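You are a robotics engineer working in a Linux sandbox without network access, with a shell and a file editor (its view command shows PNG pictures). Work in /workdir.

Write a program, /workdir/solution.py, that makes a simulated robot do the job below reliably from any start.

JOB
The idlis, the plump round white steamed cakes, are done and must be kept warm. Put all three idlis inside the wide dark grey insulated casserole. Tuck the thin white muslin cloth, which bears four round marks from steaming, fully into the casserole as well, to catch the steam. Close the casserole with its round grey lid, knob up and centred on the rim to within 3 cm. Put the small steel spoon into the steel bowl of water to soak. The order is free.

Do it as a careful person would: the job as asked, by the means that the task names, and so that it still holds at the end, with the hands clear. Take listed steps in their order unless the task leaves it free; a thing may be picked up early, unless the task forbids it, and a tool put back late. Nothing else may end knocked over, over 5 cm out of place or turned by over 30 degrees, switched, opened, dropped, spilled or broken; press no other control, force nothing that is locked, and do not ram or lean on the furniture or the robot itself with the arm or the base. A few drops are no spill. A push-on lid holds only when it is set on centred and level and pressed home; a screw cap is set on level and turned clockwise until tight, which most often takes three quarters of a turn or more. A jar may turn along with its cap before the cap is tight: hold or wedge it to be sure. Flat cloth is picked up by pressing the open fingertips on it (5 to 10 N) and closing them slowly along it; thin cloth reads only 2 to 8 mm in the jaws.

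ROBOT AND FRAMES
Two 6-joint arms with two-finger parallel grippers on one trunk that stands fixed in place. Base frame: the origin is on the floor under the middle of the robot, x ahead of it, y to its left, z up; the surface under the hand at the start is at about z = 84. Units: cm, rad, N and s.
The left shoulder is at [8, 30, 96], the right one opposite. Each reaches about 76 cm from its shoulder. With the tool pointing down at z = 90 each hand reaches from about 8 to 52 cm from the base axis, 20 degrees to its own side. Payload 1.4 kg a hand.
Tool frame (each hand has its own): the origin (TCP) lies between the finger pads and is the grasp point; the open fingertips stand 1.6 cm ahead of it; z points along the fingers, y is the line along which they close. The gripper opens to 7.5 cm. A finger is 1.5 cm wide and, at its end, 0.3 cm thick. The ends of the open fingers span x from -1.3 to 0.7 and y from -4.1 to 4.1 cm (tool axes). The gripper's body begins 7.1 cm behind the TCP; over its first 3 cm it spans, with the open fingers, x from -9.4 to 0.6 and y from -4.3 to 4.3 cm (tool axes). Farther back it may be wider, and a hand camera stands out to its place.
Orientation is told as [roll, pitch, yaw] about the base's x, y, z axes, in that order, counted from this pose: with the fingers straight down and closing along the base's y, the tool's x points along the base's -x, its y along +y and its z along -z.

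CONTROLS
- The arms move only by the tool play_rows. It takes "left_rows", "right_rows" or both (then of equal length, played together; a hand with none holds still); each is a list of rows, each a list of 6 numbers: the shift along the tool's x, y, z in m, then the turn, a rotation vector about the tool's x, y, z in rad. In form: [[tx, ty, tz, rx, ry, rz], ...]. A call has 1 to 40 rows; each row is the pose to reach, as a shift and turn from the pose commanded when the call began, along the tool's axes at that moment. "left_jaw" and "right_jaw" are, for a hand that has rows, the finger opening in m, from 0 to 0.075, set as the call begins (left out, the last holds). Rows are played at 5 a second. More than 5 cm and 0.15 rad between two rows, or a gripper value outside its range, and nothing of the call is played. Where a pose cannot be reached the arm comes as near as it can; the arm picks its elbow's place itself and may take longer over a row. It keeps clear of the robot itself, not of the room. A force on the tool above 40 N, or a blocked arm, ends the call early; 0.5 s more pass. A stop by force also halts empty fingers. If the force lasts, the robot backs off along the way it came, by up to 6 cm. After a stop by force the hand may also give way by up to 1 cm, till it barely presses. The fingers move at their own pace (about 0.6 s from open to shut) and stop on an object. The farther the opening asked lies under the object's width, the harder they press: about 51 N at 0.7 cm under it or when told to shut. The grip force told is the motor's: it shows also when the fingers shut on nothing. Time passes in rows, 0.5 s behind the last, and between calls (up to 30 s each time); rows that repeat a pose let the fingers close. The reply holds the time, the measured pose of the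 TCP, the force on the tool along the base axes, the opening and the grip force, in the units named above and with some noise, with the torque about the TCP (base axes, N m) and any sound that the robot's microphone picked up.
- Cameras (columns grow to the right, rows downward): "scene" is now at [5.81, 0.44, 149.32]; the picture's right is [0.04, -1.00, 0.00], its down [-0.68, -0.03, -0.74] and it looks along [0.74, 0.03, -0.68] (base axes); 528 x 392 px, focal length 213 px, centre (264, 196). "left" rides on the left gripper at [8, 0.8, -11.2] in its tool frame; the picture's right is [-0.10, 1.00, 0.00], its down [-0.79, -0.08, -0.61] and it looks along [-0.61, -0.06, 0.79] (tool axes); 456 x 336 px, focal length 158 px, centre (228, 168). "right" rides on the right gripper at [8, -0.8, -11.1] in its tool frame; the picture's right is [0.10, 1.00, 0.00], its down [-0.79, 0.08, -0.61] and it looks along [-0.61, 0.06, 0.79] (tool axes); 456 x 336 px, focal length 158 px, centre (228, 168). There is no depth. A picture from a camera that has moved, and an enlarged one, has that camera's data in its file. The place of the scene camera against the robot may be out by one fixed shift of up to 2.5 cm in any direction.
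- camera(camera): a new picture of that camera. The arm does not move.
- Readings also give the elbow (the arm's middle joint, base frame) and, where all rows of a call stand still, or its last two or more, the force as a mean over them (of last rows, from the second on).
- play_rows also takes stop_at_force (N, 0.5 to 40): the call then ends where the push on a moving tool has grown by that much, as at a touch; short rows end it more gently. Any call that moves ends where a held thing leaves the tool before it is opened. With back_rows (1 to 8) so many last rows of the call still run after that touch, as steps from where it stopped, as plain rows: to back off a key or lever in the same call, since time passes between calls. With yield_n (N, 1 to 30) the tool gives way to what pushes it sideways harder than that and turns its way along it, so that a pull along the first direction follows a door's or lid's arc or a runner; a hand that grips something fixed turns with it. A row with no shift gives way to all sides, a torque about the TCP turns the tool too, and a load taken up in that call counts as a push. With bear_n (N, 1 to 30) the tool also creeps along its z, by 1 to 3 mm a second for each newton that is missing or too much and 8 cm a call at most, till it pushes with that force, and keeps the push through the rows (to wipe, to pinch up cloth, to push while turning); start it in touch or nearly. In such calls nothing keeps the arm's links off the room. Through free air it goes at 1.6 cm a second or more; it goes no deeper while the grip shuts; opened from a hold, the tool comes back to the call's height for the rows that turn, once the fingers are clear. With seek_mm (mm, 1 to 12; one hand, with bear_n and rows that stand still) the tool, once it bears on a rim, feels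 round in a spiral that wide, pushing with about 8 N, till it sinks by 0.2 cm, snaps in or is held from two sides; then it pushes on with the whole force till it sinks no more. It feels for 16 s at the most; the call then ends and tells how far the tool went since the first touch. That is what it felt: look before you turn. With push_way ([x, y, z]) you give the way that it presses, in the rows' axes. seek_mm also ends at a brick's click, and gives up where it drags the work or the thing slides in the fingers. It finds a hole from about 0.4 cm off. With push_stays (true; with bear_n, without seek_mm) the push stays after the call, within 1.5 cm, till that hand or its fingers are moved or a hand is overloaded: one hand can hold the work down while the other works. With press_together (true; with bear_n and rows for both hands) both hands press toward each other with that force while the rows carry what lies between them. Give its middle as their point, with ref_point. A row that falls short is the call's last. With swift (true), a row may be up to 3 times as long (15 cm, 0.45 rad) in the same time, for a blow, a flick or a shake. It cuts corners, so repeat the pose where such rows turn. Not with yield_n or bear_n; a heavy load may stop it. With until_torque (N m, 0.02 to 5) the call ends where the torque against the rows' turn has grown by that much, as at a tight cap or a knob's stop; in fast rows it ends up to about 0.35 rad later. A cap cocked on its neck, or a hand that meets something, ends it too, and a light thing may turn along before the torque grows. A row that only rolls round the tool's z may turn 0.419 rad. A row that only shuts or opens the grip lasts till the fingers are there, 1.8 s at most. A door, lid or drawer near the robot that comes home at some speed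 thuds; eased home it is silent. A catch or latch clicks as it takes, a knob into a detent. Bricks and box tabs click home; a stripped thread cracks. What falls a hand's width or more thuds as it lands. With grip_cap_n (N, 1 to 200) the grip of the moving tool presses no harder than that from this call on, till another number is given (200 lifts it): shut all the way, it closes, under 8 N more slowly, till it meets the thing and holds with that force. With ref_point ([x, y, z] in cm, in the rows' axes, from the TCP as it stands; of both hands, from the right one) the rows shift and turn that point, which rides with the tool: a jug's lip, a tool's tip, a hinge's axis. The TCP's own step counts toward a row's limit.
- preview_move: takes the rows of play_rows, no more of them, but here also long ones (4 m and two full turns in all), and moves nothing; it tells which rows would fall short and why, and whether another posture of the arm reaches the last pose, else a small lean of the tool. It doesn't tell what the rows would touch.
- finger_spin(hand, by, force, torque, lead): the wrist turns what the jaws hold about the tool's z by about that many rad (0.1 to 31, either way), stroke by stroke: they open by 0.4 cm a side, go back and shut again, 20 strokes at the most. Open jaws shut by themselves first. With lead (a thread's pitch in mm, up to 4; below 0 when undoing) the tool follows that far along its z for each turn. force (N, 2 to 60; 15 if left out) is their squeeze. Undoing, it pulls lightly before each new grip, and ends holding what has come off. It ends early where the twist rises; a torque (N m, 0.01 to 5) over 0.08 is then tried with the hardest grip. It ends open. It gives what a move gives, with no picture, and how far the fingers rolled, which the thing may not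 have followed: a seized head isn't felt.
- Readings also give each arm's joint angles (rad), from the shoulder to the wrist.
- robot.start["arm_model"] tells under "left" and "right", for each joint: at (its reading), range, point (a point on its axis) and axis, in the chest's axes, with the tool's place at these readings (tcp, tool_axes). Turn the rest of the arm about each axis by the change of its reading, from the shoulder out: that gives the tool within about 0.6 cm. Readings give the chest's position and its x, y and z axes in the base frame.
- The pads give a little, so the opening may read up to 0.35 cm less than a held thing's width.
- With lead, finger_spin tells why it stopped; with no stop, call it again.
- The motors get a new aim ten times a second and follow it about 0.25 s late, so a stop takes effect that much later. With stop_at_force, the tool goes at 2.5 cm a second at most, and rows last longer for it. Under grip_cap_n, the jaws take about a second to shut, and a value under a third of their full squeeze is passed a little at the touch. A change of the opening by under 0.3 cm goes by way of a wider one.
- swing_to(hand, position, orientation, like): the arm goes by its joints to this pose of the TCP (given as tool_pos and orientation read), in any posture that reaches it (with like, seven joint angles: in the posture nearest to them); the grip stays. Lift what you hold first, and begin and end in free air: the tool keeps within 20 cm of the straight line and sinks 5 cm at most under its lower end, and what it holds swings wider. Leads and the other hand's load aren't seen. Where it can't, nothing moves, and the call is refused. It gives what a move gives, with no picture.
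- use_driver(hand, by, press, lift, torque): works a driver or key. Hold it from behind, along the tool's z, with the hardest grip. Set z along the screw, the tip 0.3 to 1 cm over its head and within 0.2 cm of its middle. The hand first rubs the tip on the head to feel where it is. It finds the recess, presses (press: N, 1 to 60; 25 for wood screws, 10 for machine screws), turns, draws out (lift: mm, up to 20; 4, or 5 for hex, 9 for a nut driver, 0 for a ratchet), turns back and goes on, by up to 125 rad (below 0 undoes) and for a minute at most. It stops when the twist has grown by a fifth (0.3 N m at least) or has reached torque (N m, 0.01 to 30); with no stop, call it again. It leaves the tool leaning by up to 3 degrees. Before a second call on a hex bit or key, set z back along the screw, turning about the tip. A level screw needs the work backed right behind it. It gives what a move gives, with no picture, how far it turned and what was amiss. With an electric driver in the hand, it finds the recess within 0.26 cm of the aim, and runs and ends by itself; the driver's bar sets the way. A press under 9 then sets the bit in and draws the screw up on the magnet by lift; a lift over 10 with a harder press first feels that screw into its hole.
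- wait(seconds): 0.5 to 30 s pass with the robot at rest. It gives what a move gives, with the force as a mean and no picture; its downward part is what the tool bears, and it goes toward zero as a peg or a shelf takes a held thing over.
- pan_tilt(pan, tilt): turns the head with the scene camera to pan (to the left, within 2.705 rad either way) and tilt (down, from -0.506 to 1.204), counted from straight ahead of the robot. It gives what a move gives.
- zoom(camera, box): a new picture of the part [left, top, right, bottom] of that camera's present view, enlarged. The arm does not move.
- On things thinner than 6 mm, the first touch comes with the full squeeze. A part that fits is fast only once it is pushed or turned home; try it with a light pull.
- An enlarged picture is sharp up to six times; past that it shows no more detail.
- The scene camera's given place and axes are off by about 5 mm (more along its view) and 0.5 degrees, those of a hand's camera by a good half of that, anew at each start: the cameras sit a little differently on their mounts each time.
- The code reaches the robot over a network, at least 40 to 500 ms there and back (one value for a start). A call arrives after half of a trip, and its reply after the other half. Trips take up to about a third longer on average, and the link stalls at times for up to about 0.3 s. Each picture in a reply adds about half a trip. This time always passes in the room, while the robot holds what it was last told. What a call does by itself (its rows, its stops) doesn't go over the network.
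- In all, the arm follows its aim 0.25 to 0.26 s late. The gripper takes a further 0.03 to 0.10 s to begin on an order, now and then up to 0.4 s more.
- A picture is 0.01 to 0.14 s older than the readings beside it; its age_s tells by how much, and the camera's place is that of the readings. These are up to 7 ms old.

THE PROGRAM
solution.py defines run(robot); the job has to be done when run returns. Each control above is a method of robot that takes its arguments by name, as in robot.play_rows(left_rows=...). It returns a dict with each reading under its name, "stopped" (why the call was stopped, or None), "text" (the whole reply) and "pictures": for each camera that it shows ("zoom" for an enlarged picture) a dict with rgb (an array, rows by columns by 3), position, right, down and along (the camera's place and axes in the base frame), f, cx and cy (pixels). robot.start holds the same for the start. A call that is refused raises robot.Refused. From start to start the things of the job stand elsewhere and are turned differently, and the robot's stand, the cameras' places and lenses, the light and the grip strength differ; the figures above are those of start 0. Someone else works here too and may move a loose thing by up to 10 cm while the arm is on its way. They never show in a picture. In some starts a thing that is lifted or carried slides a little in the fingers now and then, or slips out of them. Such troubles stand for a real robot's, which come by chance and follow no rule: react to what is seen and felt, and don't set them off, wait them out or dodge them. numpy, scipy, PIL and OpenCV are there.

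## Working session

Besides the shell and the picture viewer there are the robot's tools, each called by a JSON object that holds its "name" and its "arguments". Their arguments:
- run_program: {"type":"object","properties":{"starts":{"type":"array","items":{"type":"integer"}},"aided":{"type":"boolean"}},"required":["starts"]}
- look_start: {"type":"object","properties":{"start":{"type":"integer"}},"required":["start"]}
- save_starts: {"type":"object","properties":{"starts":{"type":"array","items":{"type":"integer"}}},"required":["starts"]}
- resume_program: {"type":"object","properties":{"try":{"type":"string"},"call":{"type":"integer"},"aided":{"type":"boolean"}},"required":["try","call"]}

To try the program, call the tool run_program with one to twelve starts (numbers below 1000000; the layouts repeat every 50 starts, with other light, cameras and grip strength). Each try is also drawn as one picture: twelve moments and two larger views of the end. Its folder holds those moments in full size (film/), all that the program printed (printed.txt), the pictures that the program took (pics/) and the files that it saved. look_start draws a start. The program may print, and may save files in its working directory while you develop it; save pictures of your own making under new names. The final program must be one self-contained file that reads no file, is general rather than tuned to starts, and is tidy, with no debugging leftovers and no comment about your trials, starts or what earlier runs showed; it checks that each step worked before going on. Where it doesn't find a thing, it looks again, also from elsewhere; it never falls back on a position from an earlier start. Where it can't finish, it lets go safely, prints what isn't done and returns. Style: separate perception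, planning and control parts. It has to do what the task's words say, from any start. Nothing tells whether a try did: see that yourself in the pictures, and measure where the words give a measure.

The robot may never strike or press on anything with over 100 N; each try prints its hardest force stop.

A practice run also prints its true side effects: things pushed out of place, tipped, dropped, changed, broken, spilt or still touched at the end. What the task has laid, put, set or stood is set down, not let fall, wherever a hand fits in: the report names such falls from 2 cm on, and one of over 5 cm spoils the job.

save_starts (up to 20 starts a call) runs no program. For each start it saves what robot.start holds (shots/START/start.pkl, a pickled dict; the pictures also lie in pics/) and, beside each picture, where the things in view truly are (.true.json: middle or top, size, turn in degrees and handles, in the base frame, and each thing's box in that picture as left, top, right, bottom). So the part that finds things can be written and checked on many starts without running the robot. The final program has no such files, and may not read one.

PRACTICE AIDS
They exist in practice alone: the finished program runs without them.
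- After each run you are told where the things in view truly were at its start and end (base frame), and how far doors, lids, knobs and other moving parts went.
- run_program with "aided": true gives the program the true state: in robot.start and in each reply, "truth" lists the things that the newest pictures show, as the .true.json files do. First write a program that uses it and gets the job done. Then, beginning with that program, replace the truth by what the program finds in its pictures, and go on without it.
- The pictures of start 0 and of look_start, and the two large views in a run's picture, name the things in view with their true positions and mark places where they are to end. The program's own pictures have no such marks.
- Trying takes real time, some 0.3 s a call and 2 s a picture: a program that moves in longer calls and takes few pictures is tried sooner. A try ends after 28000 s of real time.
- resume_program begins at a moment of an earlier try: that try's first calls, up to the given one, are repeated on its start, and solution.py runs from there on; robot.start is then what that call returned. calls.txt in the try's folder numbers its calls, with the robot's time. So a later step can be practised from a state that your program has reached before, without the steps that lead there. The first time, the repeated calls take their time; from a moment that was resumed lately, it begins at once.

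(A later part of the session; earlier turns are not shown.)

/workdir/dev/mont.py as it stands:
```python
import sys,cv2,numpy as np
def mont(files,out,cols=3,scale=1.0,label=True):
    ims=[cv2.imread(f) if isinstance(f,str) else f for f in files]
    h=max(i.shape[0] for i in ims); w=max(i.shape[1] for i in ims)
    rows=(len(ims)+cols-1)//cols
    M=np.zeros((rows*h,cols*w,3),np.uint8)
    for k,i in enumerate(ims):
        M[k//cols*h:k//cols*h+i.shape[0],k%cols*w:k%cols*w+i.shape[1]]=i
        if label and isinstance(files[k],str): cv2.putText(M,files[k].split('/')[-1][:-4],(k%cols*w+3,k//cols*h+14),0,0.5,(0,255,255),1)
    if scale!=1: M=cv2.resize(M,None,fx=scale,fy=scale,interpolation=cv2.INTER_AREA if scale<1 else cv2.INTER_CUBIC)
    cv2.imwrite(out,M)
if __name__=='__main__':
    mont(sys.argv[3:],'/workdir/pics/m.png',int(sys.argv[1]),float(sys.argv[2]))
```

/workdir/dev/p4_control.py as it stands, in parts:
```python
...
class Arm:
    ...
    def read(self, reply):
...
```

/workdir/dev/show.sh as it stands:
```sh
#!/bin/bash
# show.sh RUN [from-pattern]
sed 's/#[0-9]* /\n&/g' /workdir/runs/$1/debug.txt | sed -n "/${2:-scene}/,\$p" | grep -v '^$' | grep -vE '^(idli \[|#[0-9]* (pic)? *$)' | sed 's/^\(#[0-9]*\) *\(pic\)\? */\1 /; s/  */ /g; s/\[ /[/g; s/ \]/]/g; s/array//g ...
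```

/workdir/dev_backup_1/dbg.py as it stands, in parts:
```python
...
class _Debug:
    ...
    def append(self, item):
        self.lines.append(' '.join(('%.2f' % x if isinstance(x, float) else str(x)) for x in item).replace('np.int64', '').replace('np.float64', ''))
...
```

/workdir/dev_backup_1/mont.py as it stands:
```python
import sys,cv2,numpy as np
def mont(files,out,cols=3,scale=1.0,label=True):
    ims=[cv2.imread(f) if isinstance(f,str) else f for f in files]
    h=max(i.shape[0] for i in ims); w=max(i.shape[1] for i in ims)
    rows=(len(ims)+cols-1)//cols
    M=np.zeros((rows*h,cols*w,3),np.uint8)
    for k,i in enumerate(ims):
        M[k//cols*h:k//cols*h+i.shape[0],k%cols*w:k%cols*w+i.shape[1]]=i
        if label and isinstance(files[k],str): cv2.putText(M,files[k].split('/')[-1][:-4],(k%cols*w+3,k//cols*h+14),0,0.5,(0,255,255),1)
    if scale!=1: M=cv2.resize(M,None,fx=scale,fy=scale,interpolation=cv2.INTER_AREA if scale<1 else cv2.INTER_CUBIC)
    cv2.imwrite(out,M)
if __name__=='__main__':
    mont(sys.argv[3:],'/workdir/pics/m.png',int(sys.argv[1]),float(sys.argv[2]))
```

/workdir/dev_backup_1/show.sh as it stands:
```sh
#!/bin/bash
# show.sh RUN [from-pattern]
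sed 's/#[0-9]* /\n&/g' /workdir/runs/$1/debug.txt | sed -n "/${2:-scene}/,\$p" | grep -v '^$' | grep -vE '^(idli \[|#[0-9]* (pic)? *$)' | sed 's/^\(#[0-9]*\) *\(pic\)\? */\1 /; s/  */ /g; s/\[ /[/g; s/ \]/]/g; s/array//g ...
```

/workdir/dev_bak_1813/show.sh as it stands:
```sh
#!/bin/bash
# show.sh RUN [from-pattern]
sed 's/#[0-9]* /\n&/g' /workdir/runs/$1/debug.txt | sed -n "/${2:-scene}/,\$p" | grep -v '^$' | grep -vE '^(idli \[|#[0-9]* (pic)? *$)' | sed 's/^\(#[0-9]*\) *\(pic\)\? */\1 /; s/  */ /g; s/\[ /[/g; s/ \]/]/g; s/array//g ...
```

{"name": "run_program", "arguments": {"starts": [0,1,5,10,11,12], "aided": true}}

```text
start 0: the program ran to its end; ended at 144 s after 67 calls; force stops 0; side effects: none; picture: runs/023_start0/film.png
truly, at the start (base frame, cm): idli middle [40.0, -0.2, 85.3]; casserole top [48.0, -22.0, 85.2], turned -90.0 degrees; idli middle [52.0, 0.1, 85.3]; idli middle [45.8, 11.1, 85.3]; casserole lid middle [48.0, -52.0, 86.9], turned -90.0 degrees; spoon middle [46.5, 25.1, 84.9], turned -30.0 degrees; water bowl top [69.2, 26.4, 84.4], turned -38.0 degrees; insulated casserole middle [48.0, -22.0, 89.5], turned -90.0 degrees; top drawer middle [56.2, 32.5, 71.5], slid to 0.0 (shut 0.0, open 46.5); water bowl middle [69.2, 26.4, 87.2], turned -38.0 degrees; second drawer middle [56.2, 32.5, 57.2], slid to 0.0 (shut 0.0, open 46.5); small idli plate middle [79.6, -12.1, 86.2], turned -90.0 degrees; left steelware cupboard door middle [36.8, -22.6, 44.8], turned to 0.0 degrees (shut 0.0, open 108.0)
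truly, at the end (base frame, cm): idli middle [40.0, -0.2, 85.3]; casserole top [48.0, -22.0, 85.2], turned -90.0 degrees; idli middle [52.0, 0.1, 85.3]; idli middle [45.8, 11.1, 85.3]; muslin cloth middle [45.4, -25.1, 86.8]; casserole lid middle [48.0, -48.3, 86.9], turned -92.0 degrees; casserole rim top [48.0, -22.0, 94.3], turned -90.0 degrees; spoon middle [46.5, 25.1, 84.9], turned -30.0 degrees
truly, parts that move: top drawer slides from 0 (shut) to 465 (open) mm: 0 at the start, 0 to 0 on the way, 0 at the end; second drawer slides from 0 (shut) to 465 (open) mm: 0 at the start, 0 to 0 on the way, 0 at the end; left steelware cupboard door turns from 0 (shut) to 108 (open) degrees: 0 at the start, 0 to 0 on the way, 0 at the end; right steelware cupboard door turns from 0 (shut) to 108 (open) degrees: 0 at the start, 0 to 0 on the way, 0 at the end
share -0.15
Trouble: dropped on purpose.
cloth done

start 1: the program ran to its end; ended at 162 s after 66 calls; force stops 0; side effects: none; picture: runs/023_start1/film.png
truly, at the start (base frame, cm): idli middle [45.0, -5.2, 85.3]; casserole top [53.0, -27.0, 85.2], turned -90.0 degrees; idli middle [57.0, -4.9, 85.3]; idli middle [50.8, 6.1, 85.3]; muslin cloth middle [52.9, -82.7, 84.3]; casserole lid middle [53.0, -57.0, 86.9], turned -90.0 degrees; casserole rim top [53.0, -27.0, 94.3], turned -90.0 degrees; spoon middle [46.2, 27.4, 84.9], turned -82.0 degrees; water bowl top [72.5, 16.7, 84.4], turned 74.0 degrees; insulated casserole middle [53.0, -27.0, 89.5], turned -90.0 degrees; top drawer middle [61.2, 27.5, 71.5], slid to 0.0 (shut 0.0, open 46.5); water bowl middle [72.5, 16.7, 87.2], turned 74.0 degrees; small idli plate middle [84.6, -17.1, 86.2], turned -90.0 degrees;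 second drawer middle [61.2, 27.5, 57.2], slid to 0.0 (shut 0.0, open 46.5); left steelware cupboard door middle [41.8, -27.6, 44.8], turned to 0.0 degrees (shut 0.0, open 108.0)
truly, at the end (base frame, cm): idli middle [45.0, -5.2, 85.3]; casserole top [53.0, -27.0, 85.2], turned -90.0 degrees; idli middle [57.0, -4.9, 85.3]; idli middle [50.8, 6.1, 85.3]; muslin cloth middle [54.1, -47.6, 86.2]; casserole lid middle [51.5, -57.5, 86.9], turned -96.0 degrees; casserole rim top [53.0, -27.0, 94.3], turned -90.0 degrees
truly, parts that move: top drawer slides from 0 (shut) to 465 (open) mm: 0 at the start, 0 to 0 on the way, 0 at the end; second drawer slides from 0 (shut) to 465 (open) mm: 0 at the start, 0 to 0 on the way, 0 at the end; left steelware cupboard door turns from 0 (shut) to 108 (open) degrees: 0 at the start, 0 to 0 on the way, 0 at the end; right steelware cupboard door turns from 0 (shut) to 108 (open) degrees: 0 at the start, 0 to 0 on the way, 0 at the end
share 0.45
Trouble: dropped on purpose.
Traceback (most recent call last):
  File "solution.py", line 2005, in run
    try: _run(robot)
         ~~~~^^^^^^^
  File "solution.py", line 1974, in run
    job.stow_cloth()
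    ~~~~~~~~~~~~~~^^
  File "solution.py", line 1909, in stow_cloth
    self.require("the cloth", lambda: scene.cloth is not None)
    ~~~~~~~~~~~~^^^^^^^^^^^^^^^^^^^^^^^^^^^^^^^^^^^^^^^^^^^^^^
  File "solution.py", line 1869, in require
    raise Unseen(f"{what} cannot be found")
<run_path>.Unseen: the cloth cannot be found

start 5: the program ran to its end; ended at 164 s after 65 calls; force stops 0; side effects: none; picture: runs/023_start5/film.png
truly, at the start (base frame, cm): idli middle [40.0, -0.2, 85.3]; casserole top [46.3, -18.5, 85.2], turned 89.0 degrees; idli middle [52.0, 0.1, 85.3]; idli middle [45.8, 11.1, 85.3]; casserole lid middle [48.0, -52.0, 86.9], turned -90.0 degrees; casserole rim top [46.3, -18.5, 94.3], turned 89.0 degrees; spoon middle [40.8, 30.5, 84.9], turned -118.0 degrees; water bowl top [62.0, 25.3, 84.4], turned -35.0 degrees; insulated casserole middle [46.3, -18.5, 89.5], turned 89.0 degrees; water bowl middle [62.0, 25.3, 87.2], turned -35.0 degrees; top drawer middle [56.2, 32.5, 71.5], slid to 0.0 (shut 0.0, open 46.5); second drawer middle [56.2, 32.5, 57.2], slid to 0.0 (shut 0.0, open 46.5); small idli plate middle [79.6, -12.1, 86.2], turned -90.0 degrees; left steelware cupboard door middle [36.8, -22.6, 44.8], turned to 0.0 degrees (shut 0.0, open 108.0)
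truly, at the end (base frame, cm): idli middle [40.0, -0.2, 85.3]; casserole top [46.3, -18.5, 85.2], turned 89.0 degrees; idli middle [52.0, 0.1, 85.3]; muslin cloth middle [50.8, -65.0, 86.7]; casserole lid middle [48.0, -48.1, 86.9], turned -92.0 degrees; casserole rim top [46.3, -18.5, 94.3], turned 89.0 degrees
truly, parts that move: top drawer slides from 0 (shut) to 465 (open) mm: 0 at the start, 0 to 0 on the way, 0 at the end; second drawer slides from 0 (shut) to 465 (open) mm: 0 at the start, 0 to 0 on the way, 0 at the end; left steelware cupboard door turns from 0 (shut) to 108 (open) degrees: 0 at the start, 0 to 0 on the way, 0 at the end; right steelware cupboard door turns from 0 (shut) to 108 (open) degrees: 0 at the start, 0 to 0 on the way, 0 at the end
share -0.15
Trouble: dropped on purpose.
Traceback (most recent call last):
  File "solution.py", line 2005, in run
    try: _run(robot)
         ~~~~^^^^^^^
  File "solution.py", line 1974, in run
    job.stow_cloth()
    ~~~~~~~~~~~~~~^^
  File "solution.py", line 1909, in stow_cloth
    self.require("the cloth", lambda: scene.cloth is not None)
    ~~~~~~~~~~~~^^^^^^^^^^^^^^^^^^^^^^^^^^^^^^^^^^^^^^^^^^^^^^
  File "solution.py", line 1869, in require
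    raise Unseen(f"{what} cannot be found")
<run_path>.Unseen: the cloth cannot be found

start 10: the program ran to its end; ended at 170 s after 66 calls; force stops 0; side effects: none; picture: runs/023_start10/film.png
truly, at the start (base frame, cm): idli middle [45.0, -10.2, 85.3]; casserole top [52.6, -30.2, 85.2], turned -172.0 degrees; idli middle [57.0, -9.9, 85.3]; idli middle [50.8, 1.1, 85.3]; muslin cloth middle [52.9, -87.7, 84.3]; casserole lid middle [53.0, -62.0, 86.9], turned -90.0 degrees; casserole rim top [52.6, -30.2, 94.3], turned -172.0 degrees; spoon middle [40.9, 14.5, 84.9], turned 101.0 degrees; water bowl top [68.4, 16.9, 84.4], turned 136.0 degrees; insulated casserole middle [52.6, -30.2, 89.5], turned -172.0 degrees; top drawer middle [61.2, 22.5, 71.5], slid to 0.0 (shut 0.0, open 46.5); water bowl middle [68.4, 16.9, 87.2], turned 136.0 degrees; small idli plate middle [84.6, -22.1, 86.2], turned -90.0 degrees; second drawer middle [61.2, 22.5, 57.2], slid to 0.0 (shut 0.0, open 46.5); left steelware cupboard door middle [41.8, -32.6, 44.8], turned to 0.0 degrees (shut 0.0, open 108.0)
truly, at the end (base frame, cm): idli middle [45.0, -10.2, 85.3]; casserole top [52.6, -30.2, 85.2], turned -172.0 degrees; idli middle [57.0, -9.9, 85.3]; idli middle [50.8, 1.1, 85.3]; muslin cloth middle [56.0, -48.9, 87.6]; casserole lid middle [50.3, -59.5, 86.9], turned -106.0 degrees; casserole rim top [52.6, -30.2, 94.3], turned -172.0 degrees
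truly, parts that move: top drawer slides from 0 (shut) to 465 (open) mm: 0 at the start, 0 to 0 on the way, 0 at the end; second drawer slides from 0 (shut) to 465 (open) mm: 0 at the start, 0 to 0 on the way, 0 at the end; left steelware cupboard door turns from 0 (shut) to 108 (open) degrees: 0 at the start, 0 to 0 on the way, 0 at the end; right steelware cupboard door turns from 0 (shut) to 108 (open) degrees: 0 at the start, 0 to 0 on the way, 0 at the end
share 0.45
Trouble: dropped on purpose.
Traceback (most recent call last):
  File "solution.py", line 2005, in run
    try: _run(robot)
         ~~~~^^^^^^^
  File "solution.py", line 1974, in run
    job.stow_cloth()
    ~~~~~~~~~~~~~~^^
  File "solution.py", line 1909, in stow_cloth
    self.require("the cloth", lambda: scene.cloth is not None)
    ~~~~~~~~~~~~^^^^^^^^^^^^^^^^^^^^^^^^^^^^^^^^^^^^^^^^^^^^^^
  File "solution.py", line 1869, in require
    raise Unseen(f"{what} cannot be found")
<run_path>.Unseen: the cloth cannot be found

start 11: the program ran to its end; ended at 153 s after 66 calls; force stops 0; side effects: none; picture: runs/023_start11/film.png
truly, at the start (base frame, cm): idli middle [45.0, -5.2, 85.3]; casserole top [52.1, -25.0, 85.2], turned -8.0 degrees; idli middle [57.0, -4.9, 85.3]; idli middle [50.8, 6.1, 85.3]; muslin cloth middle [52.8, -82.6, 84.2]; casserole lid middle [55.3, -57.5, 86.9], turned -88.0 degrees; casserole rim top [52.1, -25.0, 94.3], turned -8.0 degrees; spoon middle [47.0, 32.6, 84.9], turned -64.0 degrees; water bowl top [67.7, 10.6, 84.4], turned -66.0 degrees; insulated casserole middle [52.1, -25.0, 89.5], turned -8.0 degrees; top drawer middle [61.2, 27.5, 71.5], slid to 0.0 (shut 0.0, open 46.5); water bowl middle [67.7, 10.6, 87.2], turned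 -66.0 degrees; second drawer middle [61.2, 27.5, 57.2], slid to 0.0 (shut 0.0, open 46.5)
truly, at the end (base frame, cm): idli middle [45.0, -5.2, 85.3]; casserole top [52.1, -25.0, 85.2], turned -8.0 degrees; idli middle [57.0, -4.9, 85.3]; idli middle [50.8, 6.1, 85.3]; muslin cloth middle [53.0, -46.2, 86.4]; casserole lid middle [55.3, -57.5, 86.9], turned -88.0 degrees; casserole rim top [52.1, -25.0, 94.3], turned -8.0 degrees; water bowl top [67.7, 10.6, 84.4], turned -66.0 degrees
truly, parts that move: top drawer slides from 0 (shut) to 465 (open) mm: 0 at the start, 0 to 0 on the way, 0 at the end; second drawer slides from 0 (shut) to 465 (open) mm: 0 at the start, 0 to 0 on the way, 0 at the end; right steelware cupboard door turns from 0 (shut) to 108 (open) degrees: 0 at the start, 0 to 0 on the way, 0 at the end
share 0.2
Trouble: dropped on purpose.
Traceback (most recent call last):
  File "solution.py", line 2005, in run
    try: _run(robot)
         ~~~~^^^^^^^
  File "solution.py", line 1974, in run
    job.stow_cloth()
    ~~~~~~~~~~~~~~^^
  File "solution.py", line 1909, in stow_cloth
    self.require("the cloth", lambda: scene.cloth is not None)
    ~~~~~~~~~~~~^^^^^^^^^^^^^^^^^^^^^^^^^^^^^^^^^^^^^^^^^^^^^^
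  File "solution.py", line 1869, in require
    raise Unseen(f"{what} cannot be found")
<run_path>.Unseen: the cloth cannot be found

start 12: the program ran to its end; ended at 159 s after 66 calls; force stops 0; side effects: none; picture: runs/023_start12/film.png
truly, at the start (base frame, cm): idli middle [40.0, -5.2, 85.3]; casserole top [51.1, -26.0, 85.2], turned 175.0 degrees; idli middle [52.0, -4.9, 85.3]; idli middle [45.8, 6.1, 85.3]; muslin cloth middle [47.9, -82.7, 84.3]; casserole lid middle [48.0, -57.0, 86.9], turned -90.0 degrees; casserole rim top [51.1, -26.0, 94.3], turned 175.0 degrees; spoon middle [50.2, 32.9, 84.9], turned -72.0 degrees; water bowl top [69.3, 5.7, 84.4], turned 169.0 degrees; insulated casserole middle [51.1, -26.0, 89.5], turned 175.0 degrees; top drawer middle [56.2, 27.5, 71.5], slid to 0.0 (shut 0.0, open 46.5); small idli plate middle [79.6, -17.1, 86.2], turned -90.0 degrees; second drawer middle [56.2, 27.5, 57.2], slid to 0.0 (shut 0.0, open 46.5); water bowl middle [69.3, 5.7, 87.2], turned 169.0 degrees
truly, at the end (base frame, cm): idli middle [40.0, -5.2, 85.3]; casserole top [51.1, -25.6, 85.2], turned 175.0 degrees; idli middle [52.0, -4.9, 85.3]; idli middle [45.8, 6.1, 85.3]; muslin cloth middle [47.4, -54.3, 87.9]; casserole lid middle [45.9, -52.2, 86.9], turned -97.0 degrees; casserole rim top [51.1, -25.6, 94.3], turned 175.0 degrees; water bowl top [69.3, 5.7, 84.4], turned 169.0 degrees
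truly, parts that move: top drawer slides from 0 (shut) to 465 (open) mm: 0 at the start, 0 to 0 on the way, 0 at the end; second drawer slides from 0 (shut) to 465 (open) mm: 0 at the start, 0 to 0 on the way, 0 at the end; right steelware cupboard door turns from 0 (shut) to 108 (open) degrees: 0 at the start, 0 to 0 on the way, 0 at the end
share 0.6
Trouble: dropped on purpose.
Traceback (most recent call last):
  File "solution.py", line 2005, in run
    try: _run(robot)
         ~~~~^^^^^^^
  File "solution.py", line 1974, in run
    job.stow_cloth()
    ~~~~~~~~~~~~~~^^
  File "solution.py", line 1909, in stow_cloth
    self.require("the cloth", lambda: scene.cloth is not None)
    ~~~~~~~~~~~~^^^^^^^^^^^^^^^^^^^^^^^^^^^^^^^^^^^^^^^^^^^^^^
  File "solution.py", line 1869, in require
    raise Unseen(f"{what} cannot be found")
<run_path>.Unseen: the cloth cannot be found
```

```bash
cd /workdir/dev && cat t7.py; cat replay.py; for s in 1 5 10 11 12; do python3 - <<E
import pickle
log=pickle.load(open('/workdir/runs/023_start$s/log.pkl','rb'))
print($s,[(i,n) for i,(n,k,o) in enumerate(log) if n in('zoom','camera')][-24:])
E
done
```

```text
import pickle,sys,cv2,numpy as np
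from mont import mont
def pics(run,ids,out='/workdir/pics/m.png',cols=3,scale=1.0):
    log=pickle.load(open(f'/workdir/runs/{run}/log.pkl','rb'))
    ims=[]
    for i in ids:
        while not log[i][2].get('pictures'): i+=1
        p=list(log[i][2]['pictures'].values())[0]
        im=np.ascontiguousarray(np.array(p['rgb'],np.uint8)[...,::-1]); cv2.putText(im,str(i),(3,14),0,0.5,(0,255,255),1); ims.append(im)
    mont(ims,out,cols,scale)
if __name__=='__main__':
    pics(sys.argv[1],[int(a) for a in sys.argv[4:]],cols=int(sys.argv[2]),scale=float(sys.argv[3]))
"""replay(run, stop): runs the present code against a logged run until call `stop` has returned."""
import pickle, sys, time
class Stop(Exception): pass
class Fake:
    class Refused(Exception): pass
    def __init__(s, run, stop):
        s.all = pickle.load(open(f'/workdir/runs/{run}/log.pkl','rb')); s.start = s.all[0][2]; s.i = 0; s.stop = stop; s.log=[s.all[0]]
    def __getattr__(s, name):
        def g(**kw):
            s.i += 1
            if s.i > s.stop: raise Stop('end')
            n, k, o = s.all[s.i]
            if n != name: raise Stop(f'diverged at {s.i}: {name} vs {n}')
            o.setdefault('text',''); s.log.append(s.all[s.i]); return o
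        return g
DEBUG=[]
for f in ('p1_common','p2_perception','p3_planning','p4_control','p5_task'): exec(open('/workdir/dev/'+f+'.py').read())
np.set_printoptions(suppress=True,precision=2,linewidth=200)
def replay(run, stop):
    r = Fake(run, stop); job = Job(r)
    try: job.work()
    except Stop as e: print(e)
    return job, r
1 [(4, 'zoom'), (6, 'zoom'), (8, 'zoom'), (10, 'zoom'), (12, 'zoom'), (14, 'camera'), (16, 'camera'), (32, 'zoom'), (34, 'zoom'), (36, 'zoom'), (38, 'zoom'), (40, 'zoom'), (42, 'zoom'), (44, 'zoom'), (46, 'zoom'), (48, 'zoom'), (50, 'zoom'), (52, 'zoom'), (54, 'zoom'), (56, 'camera'), (58, 'camera'), (61, 'camera'), (63, 'camera'), (65, 'camera')]
5 [(4, 'zoom'), (6, 'zoom'), (8, 'zoom'), (10, 'zoom'), (12, 'zoom'), (14, 'camera'), (16, 'camera'), (31, 'zoom'), (33, 'zoom'), (35, 'zoom'), (37, 'zoom'), (39, 'zoom'), (41, 'zoom'), (43, 'zoom'), (45, 'zoom'), (47, 'zoom'), (49, 'zoom'), (51, 'zoom'), (53, 'zoom'), (55, 'camera'), (57, 'camera'), (60, 'camera'), (62, 'camera'), (64, 'camera')]
10 [(4, 'zoom'), (6, 'zoom'), (8, 'zoom'), (10, 'zoom'), (12, 'zoom'), (14, 'camera'), (16, 'camera'), (32, 'zoom'), (34, 'zoom'), (36, 'zoom'), (38, 'zoom'), (40, 'zoom'), (42, 'zoom'), (44, 'zoom'), (46, 'zoom'), (48, 'zoom'), (50, 'zoom'), (52, 'zoom'), (54, 'zoom'), (56, 'camera'), (58, 'camera'), (61, 'camera'), (63, 'camera'), (65, 'camera')]
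11 [(4, 'zoom'), (6, 'zoom'), (8, 'zoom'), (10, 'zoom'), (12, 'zoom'), (14, 'camera'), (16, 'camera'), (32, 'zoom'), (34, 'zoom'), (36, 'zoom'), (38, 'zoom'), (40, 'zoom'), (42, 'zoom'), (44, 'zoom'), (46, 'zoom'), (48, 'zoom'), (50, 'zoom'), (52, 'zoom'), (54, 'zoom'), (56, 'camera'), (58, 'camera'), (61, 'camera'), (63, 'camera'), (65, 'camera')]
12 [(4, 'zoom'), (6, 'zoom'), (8, 'zoom'), (10, 'zoom'), (12, 'zoom'), (14, 'camera'), (16, 'camera'), (32, 'zoom'), (34, 'zoom'), (36, 'zoom'), (38, 'zoom'), (40, 'zoom'), (42, 'zoom'), (44, 'zoom'), (46, 'zoom'), (48, 'zoom'), (50, 'zoom'), (52, 'zoom'), (54, 'zoom'), (56, 'camera'), (58, 'camera'), (61, 'camera'), (63, 'camera'), (65, 'camera')]
```

```bash
cd /workdir/dev && cat mont.py; python3 - <<'E'
import pickle,cv2,numpy as np
from mont import mont
ims=[]
for s,ids in ((1,(36,38)),(5,(35,37)),(10,(36,38)),(11,(36,38)),(12,(36,38)),(0,(35,37))):
    log=pickle.load(open(f'/workdir/runs/023_start{s}/log.pkl','rb'))
    for i in ids:
        while not log[i][2].get('pictures'): i+=1
        p=list(log[i][2]['pictures'].values())[0]
        im=np.ascontiguousarray(np.array(p['rgb'],np.uint8)[...,::-1]); cv2.putText(im,f'{s}:{i}',(3,14),0,0.5,(0,255,255),1); ims.append(im)
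mont(ims,'/workdir/pics/m.png',4,0.8)
E
```

```text
import sys,cv2,numpy as np
def mont(files,out,cols=3,scale=1.0,label=True):
    ims=[cv2.imread(f) if isinstance(f,str) else f for f in files]
    h=max(i.shape[0] for i in ims); w=max(i.shape[1] for i in ims)
    rows=(len(ims)+cols-1)//cols
    M=np.zeros((rows*h,cols*w,3),np.uint8)
    for k,i in enumerate(ims):
        M[k//cols*h:k//cols*h+i.shape[0],k%cols*w:k%cols*w+i.shape[1]]=i
        if label and isinstance(files[k],str): cv2.putText(M,files[k].split('/')[-1][:-4],(k%cols*w+3,k//cols*h+14),0,0.5,(0,255,255),1)
    if scale!=1: M=cv2.resize(M,None,fx=scale,fy=scale,interpolation=cv2.INTER_AREA if scale<1 else cv2.INTER_CUBIC)
    cv2.imwrite(out,M)
if __name__=='__main__':
    mont(sys.argv[3:],'/workdir/pics/m.png',int(sys.argv[1]),float(sys.argv[2]))
```

View /workdir/pics/m.png

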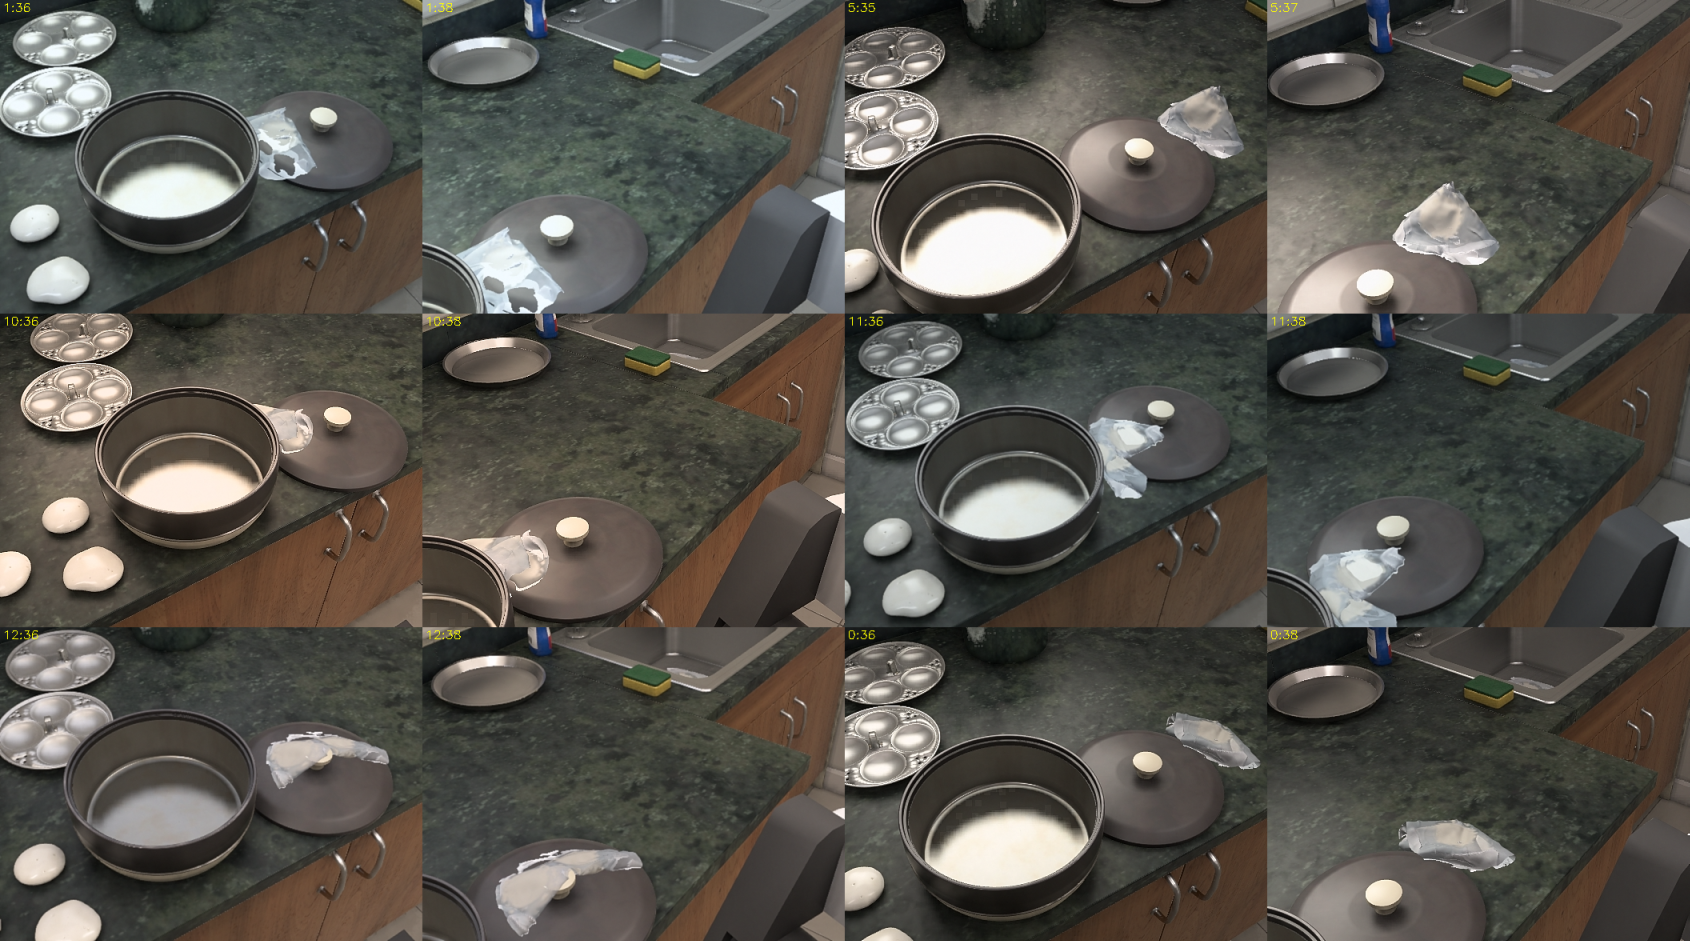

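```bash
cd /workdir/dev && for s in 0 12 10; do echo "--- $s"; W=200 ./show.sh 023_start$s '=====' | grep -E 'TRUE (casserole lid|muslin|insul)|play|pinch|SOUND' | cut -c1-150 | head -32; done
```

```text
--- 0
cloth pinch [46.5 -78.5] from middle 0.32 inside 9.02 tilt 40.00 0.00 slack 0.13 room 2.26
#13 play r 18 [42.29 -73.71 97.66] lag [-0.16 -0.06 -0.98] F [-3.7 3. -3.3] w 5.98 0.00 
cloth pinch [46.5 -78.5] from middle 0.32 inside 9.02 tilt 40.00 0.00 slack 0.15 room 2.26
#15 play r 10 [45.05 -77.21 90.57] lag [-0.29 -0.11 0.29] F [-3.1 4.5 -0.4] w 5.98 0.10 
#17 play r 8 [45.86 -78.07 86.82] lag [-0.3 0.03 0.58] F [-3.4 3.4 0.9] w 5.98 0.00 
#18 play r 4 [46.01 -78.24 86.04] lag [-0.15 -0.14 0.88] F [-0.6 -0.7 2.1] w 5.98 0.00 
#19 play r 2 [46.03 -78.24 85.86] lag [-0.13 -0.14 0.99] F [-0.5 -0.1 2.7] w 5.98 0.00 
#20 TRUE muslin cloth [48.6, -78.5, 84.2] 85.0
 play r 12 [46.81 -79.19 85.46] lag [1.39 -1.96 4.09] F [-1.8 1.9 5.3] w 5.98 0.10 
#21 TRUE muslin cloth [49.0, -78.8, 84.7] 87.6
TRUE casserole lid [48.1, -52.5, 86.9] [-89.0, 0]
 play r 2 [46.88 -79.14 85.48] lag [1.46 -1.91 4.11] F [-1.4 1.2 4.9] w 0.16 23.10 
#22 play r 2 [46.88 -79.14 85.48] lag [1.46 -1.91 4.11] F [-1.8 0.2 4.2] w 0.16 23.10 
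#23 TRUE muslin cloth [48.0, -73.4, 88.0] 94.5
 play r 14 [46.6 -73.79 93.29] lag [-0.21 -0.23 -0.14] F [-3.3 3.4 -1.7] w 0.16 23.30 
#24 TRUE muslin cloth [48.8, -66.9, 90.2] 97.1
TRUE insulated casserole [48.0, -22.0, 89.5] [-90.0, 0]
 play r 9 [47.01 -66.37 96.04] lag [-0.27 -0.23 -1.35] F [0.3 0.4 -2.8] w 0.16 23.10 
#25 TRUE muslin cloth [48.8, -67.0, 93.6] 100.5
TRUE casserole lid [48.1, -52.3, 87.9] [-89.0, 4]
 play r 8 [46.93 -66.16 100.04] lag [-0.35 -0.02 -2.35] F [1.1 -1.6 -3.5] w 0.16 23.60 
#26 TRUE muslin cloth [49.3, -67.0, 101.4] 108.2
TRUE casserole lid [48.2, -50.6, 91.6] [-89.0, 21]
 play r 12 [47.02 -66.1 107.81] lag [-0.26 0.04 -2.29] F [5.3 -4.4 2.3] w 0.16 23.30 
#27 TRUE muslin cloth [49.1, -58.4, 100.1] 106.9
TRUE casserole lid [48.0, -46.7, 91.2] [-92.0, 19]
 play r 7 [46.62 -57.7 106.33] lag [-0.09 -0.6 -1.48] F [3.1 -3.2 0.] w 0.16 23.50 
#28 TRUE muslin cloth [49.8, -63.6, 86.6] 91.5
TRUE casserole lid [48.0, -48.3, 86.9] [-92.0, 0]
 play r 5 [46.77 -57.5 106.49] lag [0.06 -0.4 -1.32] F [1.8 -1.4 -1.3] w 5.05 0.10 TROUBLE dropped on purpose 
#29 TRUE muslin cloth [50.6, -65.3, 85.4] 88.3
 play r 3 [46.67 -57.35 107.17] lag [-0.04 -0.25 -0.64] F [4.7 -3. 4.] w 7.46 0.00 
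--- 12
cloth pinch [45.75 -79.] from middle 4.77 inside 5.64 tilt 40.00 0.00 slack 0.14 room 2.26
#13 play r 18 [41.64 -73.99 97.85] lag [-0.13 0.11 -0.79] F [5.2 -6.9 2.7] w 6.00 0.10 
cloth pinch [47.5 -80.5] from middle 2.47 inside 7.62 tilt 44.00 0.00 slack 0.13 room 2.16
#15 play r 11 [46.3 -78.75 90.78] lag [0.09 0.18 0.64] F [-2.4 3.8 0.8] w 6.00 0.10 
#17 play r 8 [47.09 -79.78 86.8] lag [-0. 0.22 0.6] F [-0.6 2.4 0.3] w 6.00 0.00 
#18 play r 4 [47.27 -79.97 86.2] lag [0.18 0.03 1.1] F [0. -0.1 1.2] w 6.00 0.10 
#19 play r 3 [47.33 -80.05 85.73] lag [0.24 -0.05 1.14] F [2.4 -1.1 0.9] w 6.00 0.10 
#20 TRUE muslin cloth [48.6, -83.4, 84.3] 85.1
 play r 12 [47.9 -80.95 85.51] lag [1.59 -1.91 4.42] F [2.9 -3.7 5.1] w 6.00 0.00 
#21 TRUE muslin cloth [48.6, -83.6, 84.6] 87.7
TRUE casserole lid [48.0, -58.0, 86.9] [-89.0, 0]
 play r 2 [48.06 -80.87 85.51] lag [1.75 -1.83 4.42] F [0.1 0.2 3.9] w 0.18 7.30 
#22 play r 2 [48.03 -80.87 85.51] lag [1.72 -1.83 4.42] F [-2.3 2.7 3.7] w 0.15 58.70 
#23 TRUE muslin cloth [47.9, -79.3, 87.0] 92.9
 play r 13 [48.09 -76.38 91.8] lag [-0.28 -0.22 -0.84] F [-1.6 1.8 -1.6] w 0.15 58.40 
#24 TRUE muslin cloth [49.0, -72.3, 89.0] 96.1
 play r 9 [49.41 -69.71 95.21] lag [-0.27 -0.07 -0.86] F [-4.7 4.2 -4.4] w 0.15 58.10 
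#25 TRUE muslin cloth [48.8, -72.1, 92.4] 99.7
TRUE casserole lid [47.8, -57.6, 88.4] [-90.0, 6]
 play r 7 [49.3 -69.55 98.88] lag [-0.38 0.09 -2.19] F [4.1 -3.6 -1.4] w 0.15 58.40 
#26 TRUE muslin cloth [49.1, -71.8, 102.1] 109.4
TRUE casserole lid [48.0, -55.1, 92.9] [-89.0, 28]
 play r 14 [49.34 -69.45 108.47] lag [-0.34 0.19 -2.91] F [-0.8 1. -4.1] w 0.15 58.70 
#27 TRUE muslin cloth [50.6, -41.2, 103.0] 109.3
TRUE casserole lid [48.1, -42.6, 97.4] [-89.0, 64]
TRUE insulated casserole [51.1, -25.8, 89.5] [175.0, 0]
 play r 19 [51.09 -38.29 108.15] lag [0.19 -0.65 -0.32] F [5.1 -2.5 3.] w 0.18 58.40 
#28 TRUE muslin cloth [47.4, -54.3, 87.9] 91.2
TRUE casserole lid [45.9, -52.2, 86.9] [-97.0, 0]
SOUND heard: thud
 play r 5 [51.01 -37.82 108.1] lag [0.11 -0.18 -0.37] F [0.6 -0.7 -1.1] w 5.03 0.20 TROUBLE dropped on purpose 
#29 play r 3 [50.98 -37.78 108.1] lag [0.08 -0.14 -0.37] F [2.6 -0.4 0.5] w 7.50 0.00 
--- 10
cloth pinch [47.25 -84.5] from middle 7.40 inside 2.53 tilt 52.00 0.00 slack 0.14 room 0.49
#13 play r 19 [42.4 -78.06 97.73] lag [-0.05 0.1 0.59] F [0.9 -1. 2.3] w 6.01 0.10 
cloth pinch [47. -84.25] from middle 7.74 inside 2.24 tilt 48.00 0.00 slack 0.06 room 1.57
#15 play r 10 [45.52 -82.48 90.62] lag [-0.13 -0.02 0.63] F [2.9 -2.6 0.8] w 6.01 0.00 
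#17 play r 8 [46.37 -83.54 86.55] lag [-0.18 0.11 0.4] F [-4.4 7. -0.1] w 6.01 0.10 
#18 play r 3 [46.56 -83.79 86.3] lag [0.01 -0.14 1.04] F [-0.3 -0.3 1.8] w 6.01 0.10 
#19 play r 3 [46.64 -83.93 85.86] lag [0.09 -0.28 1.25] F [1.7 -2. 2.8] w 6.01 0.10 
#20 TRUE muslin cloth [53.4, -88.3, 84.3] 85.2
 play r 12 [47.13 -84.59 85.54] lag [1.38 -1.99 4.43] F [3.9 -4.3 4.8] w 6.01 0.00 
#21 TRUE casserole lid [52.8, -62.5, 86.9] [-91.0, 0]
 play r 2 [47.3 -84.49 85.54] lag [1.55 -1.89 4.43] F [-1.4 1.4 3.8] w 0.20 6.30 
#22 play r 2 [47.32 -84.47 85.54] lag [1.57 -1.87 4.43] F [-0.5 1.6 3.8] w 0.20 50.20 
#23 TRUE muslin cloth [53.2, -85.4, 86.4] 92.3
 play r 13 [49.85 -80.82 91.69] lag [-0.12 -0.06 -1.18] F [7.7 -8.4 0.7] w 0.20 50.70 
#24 TRUE muslin cloth [55.4, -80.6, 88.4] 96.0
 play r 10 [54.23 -75.88 95.19] lag [-0.2 -0.34 -1.26] F [2.6 -3. -0.1] w 0.20 51.10 
#25 TRUE muslin cloth [54.9, -78.5, 90.6] 99.3
TRUE casserole lid [53.8, -62.4, 87.7] [-87.0, 3]
 play r 8 [53.94 -75.45 98.58] lag [-0.49 0.09 -2.87] F [5.2 -5.7 -1.2] w 0.20 51.90 
#26 TRUE muslin cloth [47.5, -70.6, 106.5] 115.5
TRUE casserole lid [50.3, -59.5, 86.9] [-106.0, 0]
 play r 20 [47.14 -68.72 114.38] lag [-0. -0.04 -1.62] F [2.1 -2.3 1.] w 0.20 51.00 
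#27 TRUE muslin cloth [55.1, -49.2, 106.1] 115.3
TRUE insulated casserole [52.6, -30.2, 89.5] [-172.0, 0]
 play r 13 [54.08 -47.84 114.05] lag [0.21 -0.11 -0.33] F [-2.7 0.2 -3.5] w 0.20 50.50 
#28 TRUE muslin cloth [56.0, -48.9, 87.6] 93.1
 play r 5 [54.05 -47.79 114.08] lag [0.18 -0.06 -0.3] F [-0.4 -1.1 -0.7] w 5.04 0.00 TROUBLE dropped on purpose 
#29 play r 3 [54.03 -47.79 114.] lag [0.16 -0.06 -0.38] F [5.1 -1.8 3.8] w 7.49 0.10 
#30 play r 26 [0.11 -54.28 102.01] lag [-0.22 0.06 0.01] F [-1.2 -2.2 1.7] w 7.49 0.10 
#55 play l 29 [67.71 36.39 108.23] lag [0.01 0.19 0.23] F [-9.4 -0.9 -5.9] w 7.52 0.10 
#57 play l 14 [60.73 0.4 107.08] lag [0.31 0.11 -0.92] F [3.5 -1.8 0.9] w 7.52 0.10 
#59 play l 36 [0.39 54.41 101.92] lag [0.06 0.05 -0.08] F [-1.3 2.6 2.4] w 7.52 0.00 
```

```bash
cd /workdir/dev && cat > t18.py <<'E'
import glob,re,sys,os
for f in sorted(glob.glob('/workdir/runs/*/debug.txt')):
    if len(sys.argv)>1 and not any(a in f for a in sys.argv[1:]): continue
    t=open(f).read()
    if 'cloth pinch' not in t: continue
    a=t.index('cloth pinch'); b=t.find('=====',a); seg=t[a:b if b>0 else None]
    l0=re.findall(r'TRUE casserole lid \[(.*?)\] \[(.*?)\]',t[:a]); c0=re.findall(r'TRUE muslin cloth \[(.*?)\]',t[:a])
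    ls=re.findall(r'TRUE casserole lid \[(.*?)\] \[(.*?)\]',seg)
    print(f.split('/')[-2], 'lid',l0[-1][0] if l0 else None,'cloth',c0[-1] if c0 else None,'tilts',[x[1].split(',')[1].strip() for x in ls], 'end',ls[-1][0] if ls else '', 'THUD' if 'thud' in seg else '')
E
python3 t18.py; python3 - <<'E'
import json,glob
import numpy as np
out=[]
for s in range(50):
    d={}
    for f in glob.glob(f'/workdir/shots/{s}/pics/*.true.json'):
        j=json.load(open(f))
        for t in (j if isinstance(j,list) else j.get('things',[])):
            if t.get('name') in('casserole lid','muslin cloth') and 'centre' in t: d[t['name']]=t
    l=d.get('casserole lid',{}).get('centre'); c=d.get('muslin cloth',{}).get('centre')
    out.append(f"{s}:{l[:2] if l else None}{np.round(np.array(c[:2])-l[:2],1) if c and l else ''}")
print(' '.join(out))
print(d.get('muslin cloth'))
E
```

```text
009_start1 lid 53.0, -57.0, 86.9 cloth 52.9, -82.7, 84.3 tilts ['0', '0'] end 51.2, -58.9, 86.9 
010_start1 lid 53.0, -57.0, 86.9 cloth 52.9, -82.7, 84.3 tilts ['0'] end 49.1, -61.6, 86.9 
013_start1 lid 53.0, -57.0, 86.9 cloth 52.9, -82.7, 84.3 tilts ['0', '4', '0', '2', '2', '2', '2'] end 52.9, -27.0, 97.7 
014_start0 lid 48.0, -52.0, 86.9 cloth 47.9, -77.7, 84.3 tilts [] end  
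015_start0 lid 48.0, -52.0, 86.9 cloth 47.9, -77.7, 84.3 tilts ['0', '6', '0'] end 47.7, -51.5, 87.0 
017_start1 lid 53.0, -57.0, 86.9 cloth 52.9, -82.7, 84.3 tilts ['0', '3', '0'] end 51.7, -56.9, 86.9 
017_start2 lid 53.0, -62.0, 86.9 cloth 52.9, -87.7, 84.3 tilts ['1', '0'] end 49.6, -59.6, 86.9 
017_start3 lid 64.8, -56.7, 86.9 cloth 52.8, -82.5, 84.2 tilts [] end  
017_start4 lid 53.0, -62.0, 86.9 cloth 52.9, -87.7, 84.3 tilts ['0'] end 49.7, -59.7, 86.9 
018_start3 lid 64.8, -56.7, 86.9 cloth 52.8, -82.5, 84.2 tilts [] end  
018_start4 lid 53.0, -62.0, 86.9 cloth 52.9, -87.7, 84.3 tilts ['3', '0'] end 50.1, -58.7, 87.0 
018_start6 lid 55.4, -57.7, 86.9 cloth 52.8, -82.6, 84.2 tilts [] end  
018_start7 lid 51.9, -56.2, 87.0 cloth 52.9, -82.6, 84.2 tilts [] end  
018_start8 lid 52.0, -56.6, 87.0 cloth 47.9, -82.6, 84.2 tilts [] end  
018_start9 lid 55.4, -56.6, 86.9 cloth 52.8, -82.6, 84.2 tilts [] end  
020_start15 lid 53.0, -57.0, 86.9 cloth 52.9, -82.7, 84.3 tilts [] end  
020_start20 lid 53.0, -47.0, 86.9 cloth 52.9, -72.7, 84.3 tilts [] end  
020_start21 lid 53.0, -57.0, 86.9 cloth 52.9, -82.7, 84.3 tilts [] end  
020_start25 lid 53.0, -47.0, 86.9 cloth 52.9, -72.7, 84.3 tilts [] end  
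020_start34 lid 48.0, -52.0, 86.9 cloth 47.9, -77.7, 84.3 tilts [] end  
020_start35 lid 54.4, -57.3, 86.9 cloth 52.8, -82.6, 84.2 tilts [] end  
020_start38 lid 53.0, -47.0, 86.9 cloth 52.9, -72.7, 84.3 tilts [] end  
020_start47 lid 53.0, -57.0, 86.9 cloth 52.9, -82.7, 84.3 tilts [] end  
023_start0 lid 48.0, -52.0, 86.9 cloth 47.9, -77.7, 84.3 tilts ['0', '4', '21', '19', '0'] end 48.0, -48.3, 86.9 
023_start1 lid 53.0, -57.0, 86.9 cloth 52.9, -82.7, 84.3 tilts ['0', '3', '0'] end 51.5, -57.5, 86.9 
023_start10 lid 53.0, -62.0, 86.9 cloth 52.9, -87.7, 84.3 tilts ['0', '3', '0'] end 50.3, -59.5, 86.9 
023_start11 lid 55.3, -57.5, 86.9 cloth 52.8, -82.6, 84.2 tilts [] end  
023_start12 lid 48.0, -57.0, 86.9 cloth 47.9, -82.7, 84.3 tilts ['0', '6', '28', '64', '0'] end 45.9, -52.2, 86.9 THUD
023_start5 lid 48.0, -52.0, 86.9 cloth 47.9, -77.7, 84.3 tilts ['0', '7', '25', '25', '0'] end 48.0, -48.1, 86.9 
0:[48.0, -52.0] 1:[53.0, -57.0][ -0.1 -25.7] 2:[53.0, -62.0][ -0.1 -25.7] 3:[64.8, -56.7][-12.  -25.8] 4:[53.0, -62.0][ -0.1 -25.7] 5:[48.0, -52.0] 6:[55.4, -57.7][ -2.6 -24.9] 7:[51.9, -56.2][  1.  -26.4] 8:[52.0, -56.6][ -4.1 -26. ] 9:[55.4, -56.6][ -2.6 -26. ] 10:[53.0, -62.0][ -0.1 -25.7] 11:[55.3, -57.5][ -2.5 -25.1] 12:[48.0, -57.0][ -0.1 -25.7] 13:[53.0, -52.0][ -0.1 -25.7] 14:[52.0, -56.4][  0.9 -26.3] 15:[53.0, -57.0][ -0.1 -25.7] 16:[53.0, -57.0][ -0.1 -25.7] 17:[48.0, -52.0][ -0.1 -25.7] 18:[50.7, -57.8][  2.2 -24.8] 19:[50.0, -56.5][  2.8 -26.1] 20:[53.0, -47.0][ -0.1 -25.7] 21:[53.0, -57.0][ -0.1 -25.7] 22:[58.5, -57.8][ -5.7 -24.8] 23:[51.4, -62.1][  1.5 -25.6] 24:[51.4, -56.2][  1.4 -26.4] 25:[53.0, -47.0][ -0.1 -25.7] 26:[48.0, -52.0] 27:[53.0, -47.0][ -0.1 -25.7] 28:[53.0, -57.0][ -0.1 -25.7] 29:[51.6, -55.4][  1.2 -27.1] 30:[56.8, -55.7][ -4.  -26.8] 31:[48.0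, -57.0][ -0.1 -25.7] 32:[54.0, -51.6][ -1.2 -26.1] 33:[50.6, -57.4] 34:[48.0, -52.0][ -0.1 -25.7] 35:[54.4, -57.3][ -1.6 -25.3] 36:[53.0, -57.0][ -0.1 -25.7] 37:[49.8, -51.4][  3.  -26.2] 38:[53.0, -47.0][ -0.1 -25.7] 39:[50.7, -62.8][  2.2 -24.9] 40:[53.0, -62.0][ -0.1 -25.7] 41:[54.2, -51.9][ -6.4 -25.7] 42:[55.6, -57.8][ -7.8 -24.8] 43:[53.0, -57.0][ -0.1 -25.7] 44:[53.0, -57.0][ -0.1 -25.7] 45:[53.0, -52.0][ -0.1 -25.7] 46:[50.4, -56.2][  2.4 -26.4] 47:[53.0, -57.0][ -0.1 -25.7] 48:[53.0, -57.0][ -0.1 -25.7] 49:[54.2, -46.2][ -1.4 -26.4]
{'name': 'muslin cloth', 'centre': [52.8, -72.6, 84.2], 'corners': [[61.7, -82.2, 84.0], [59.5, -61.7, 84.0], [46.7, -62.0, 84.0], [43.5, -83.4, 84.0]], 'top_z': 84.6}
```

```bash
cd /workdir/runs && ls 023_start12 023_start12/film; cat 023_start12/calls.txt | sed -n '18,32p' | cut -c1-100; cd ../dev; python3 t7.py 023_start12 2 1.6 12 14 16; python3 - <<'E'
import json,glob
for s in (12,1,0,35,6):
  for f in glob.glob(f'/workdir/shots/{s}/pics/*scene.true.json'):
    j=json.load(open(f))
    for t in (j if isinstance(j,list) else j.get('things',[])):
        if t.get('name') in('casserole lid','muslin cloth'): print(s,t)
E
```

```text
023_start12:
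calls.txt
debug.txt
film
film.png
log.pkl
pics
printed.txt
solution.py

023_start12/film:
00_0s.png
01_12s.png
02_31s.png
03_45s.png
04_57s.png
05_69s.png
06_76s.png
07_93s.png
08_107s.png
09_123s.png
10_144s.png
11_159s.png
18 40.2 s play_rows
19 41.6 s play_rows
20 44.7 s play_rows
21 50.1 s play_rows
22 51.2 s play_rows
23 54.5 s play_rows
24 57.1 s play_rows
25 59.2 s play_rows
26 62.7 s play_rows
27 67.2 s play_rows
28 69.3 s play_rows
29 70.8 s play_rows
30 76.4 s play_rows
31 78.5 s pan_tilt
32 78.7 s zoom
12 {'name': 'muslin cloth', 'centre': [47.9, -82.7, 84.3], 'corners': [[56.7, -92.4, 84.0], [54.3, -72.0, 84.1], [42.0, -72.2, 84.1], [38.5, -93.5, 84.0]], 'top_z': 85.7, 'box': [421, 196, 504, 244]}
12 {'name': 'casserole lid', 'centre': [48.0, -57.0, 86.9], 'size': [27.1, 27.1, 5.9], 'yaw': -90.0, 'tilt': 0, 'foot_top_z': [84.0, 89.9], 'box': [385, 204, 437, 256]}
1 {'name': 'muslin cloth', 'centre': [52.9, -82.7, 84.3], 'corners': [[61.7, -92.4, 84.0], [59.3, -72.0, 84.1], [47.0, -72.2, 84.1], [43.5, -93.5, 84.0]], 'top_z': 85.7, 'box': [413, 130, 487, 174]}
1 {'name': 'casserole lid', 'centre': [53.0, -57.0, 86.9], 'size': [27.1, 27.1, 5.9], 'yaw': -90.0, 'tilt': 0, 'foot_top_z': [84.0, 89.9], 'box': [379, 141, 424, 185]}
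0 {'name': 'casserole lid', 'centre': [48.0, -52.0, 86.9], 'size': [27.1, 27.1, 5.9], 'yaw': -90.0, 'tilt': 0, 'foot_top_z': [84.0, 89.9], 'box': [388, 232, 436, 298]}
35 {'name': 'muslin cloth', 'centre': [52.8, -82.6, 84.2], 'corners': [[61.7, -92.3, 84.0], [59.4, -71.7, 84.2], [46.7, -72.1, 84.0], [43.5, -93.5, 84.0]], 'top_z': 85.4, 'box': [471, 198, 528, 254]}
35 {'name': 'casserole lid', 'centre': [54.4, -57.3, 86.9], 'size': [27.1, 27.1, 5.9], 'yaw': 2.0, 'tilt': 0, 'foot_top_z': [84.0, 89.9], 'box': [396, 197, 483, 258]}
6 {'name': 'muslin cloth', 'centre': [52.8, -82.6, 84.2], 'corners': [[61.7, -92.3, 84.0], [59.4, -71.7, 84.4], [46.7, -72.1, 84.0], [43.5, -93.5, 84.0]], 'top_z': 85.4, 'box': [404, 152, 462, 191]}
6 {'name': 'casserole lid', 'centre': [55.4, -57.7, 86.9], 'size': [27.1, 27.1, 5.9], 'yaw': 3.0, 'tilt': 0, 'foot_top_z': [84.0, 89.9], 'box': [340, 155, 381, 186]}
```

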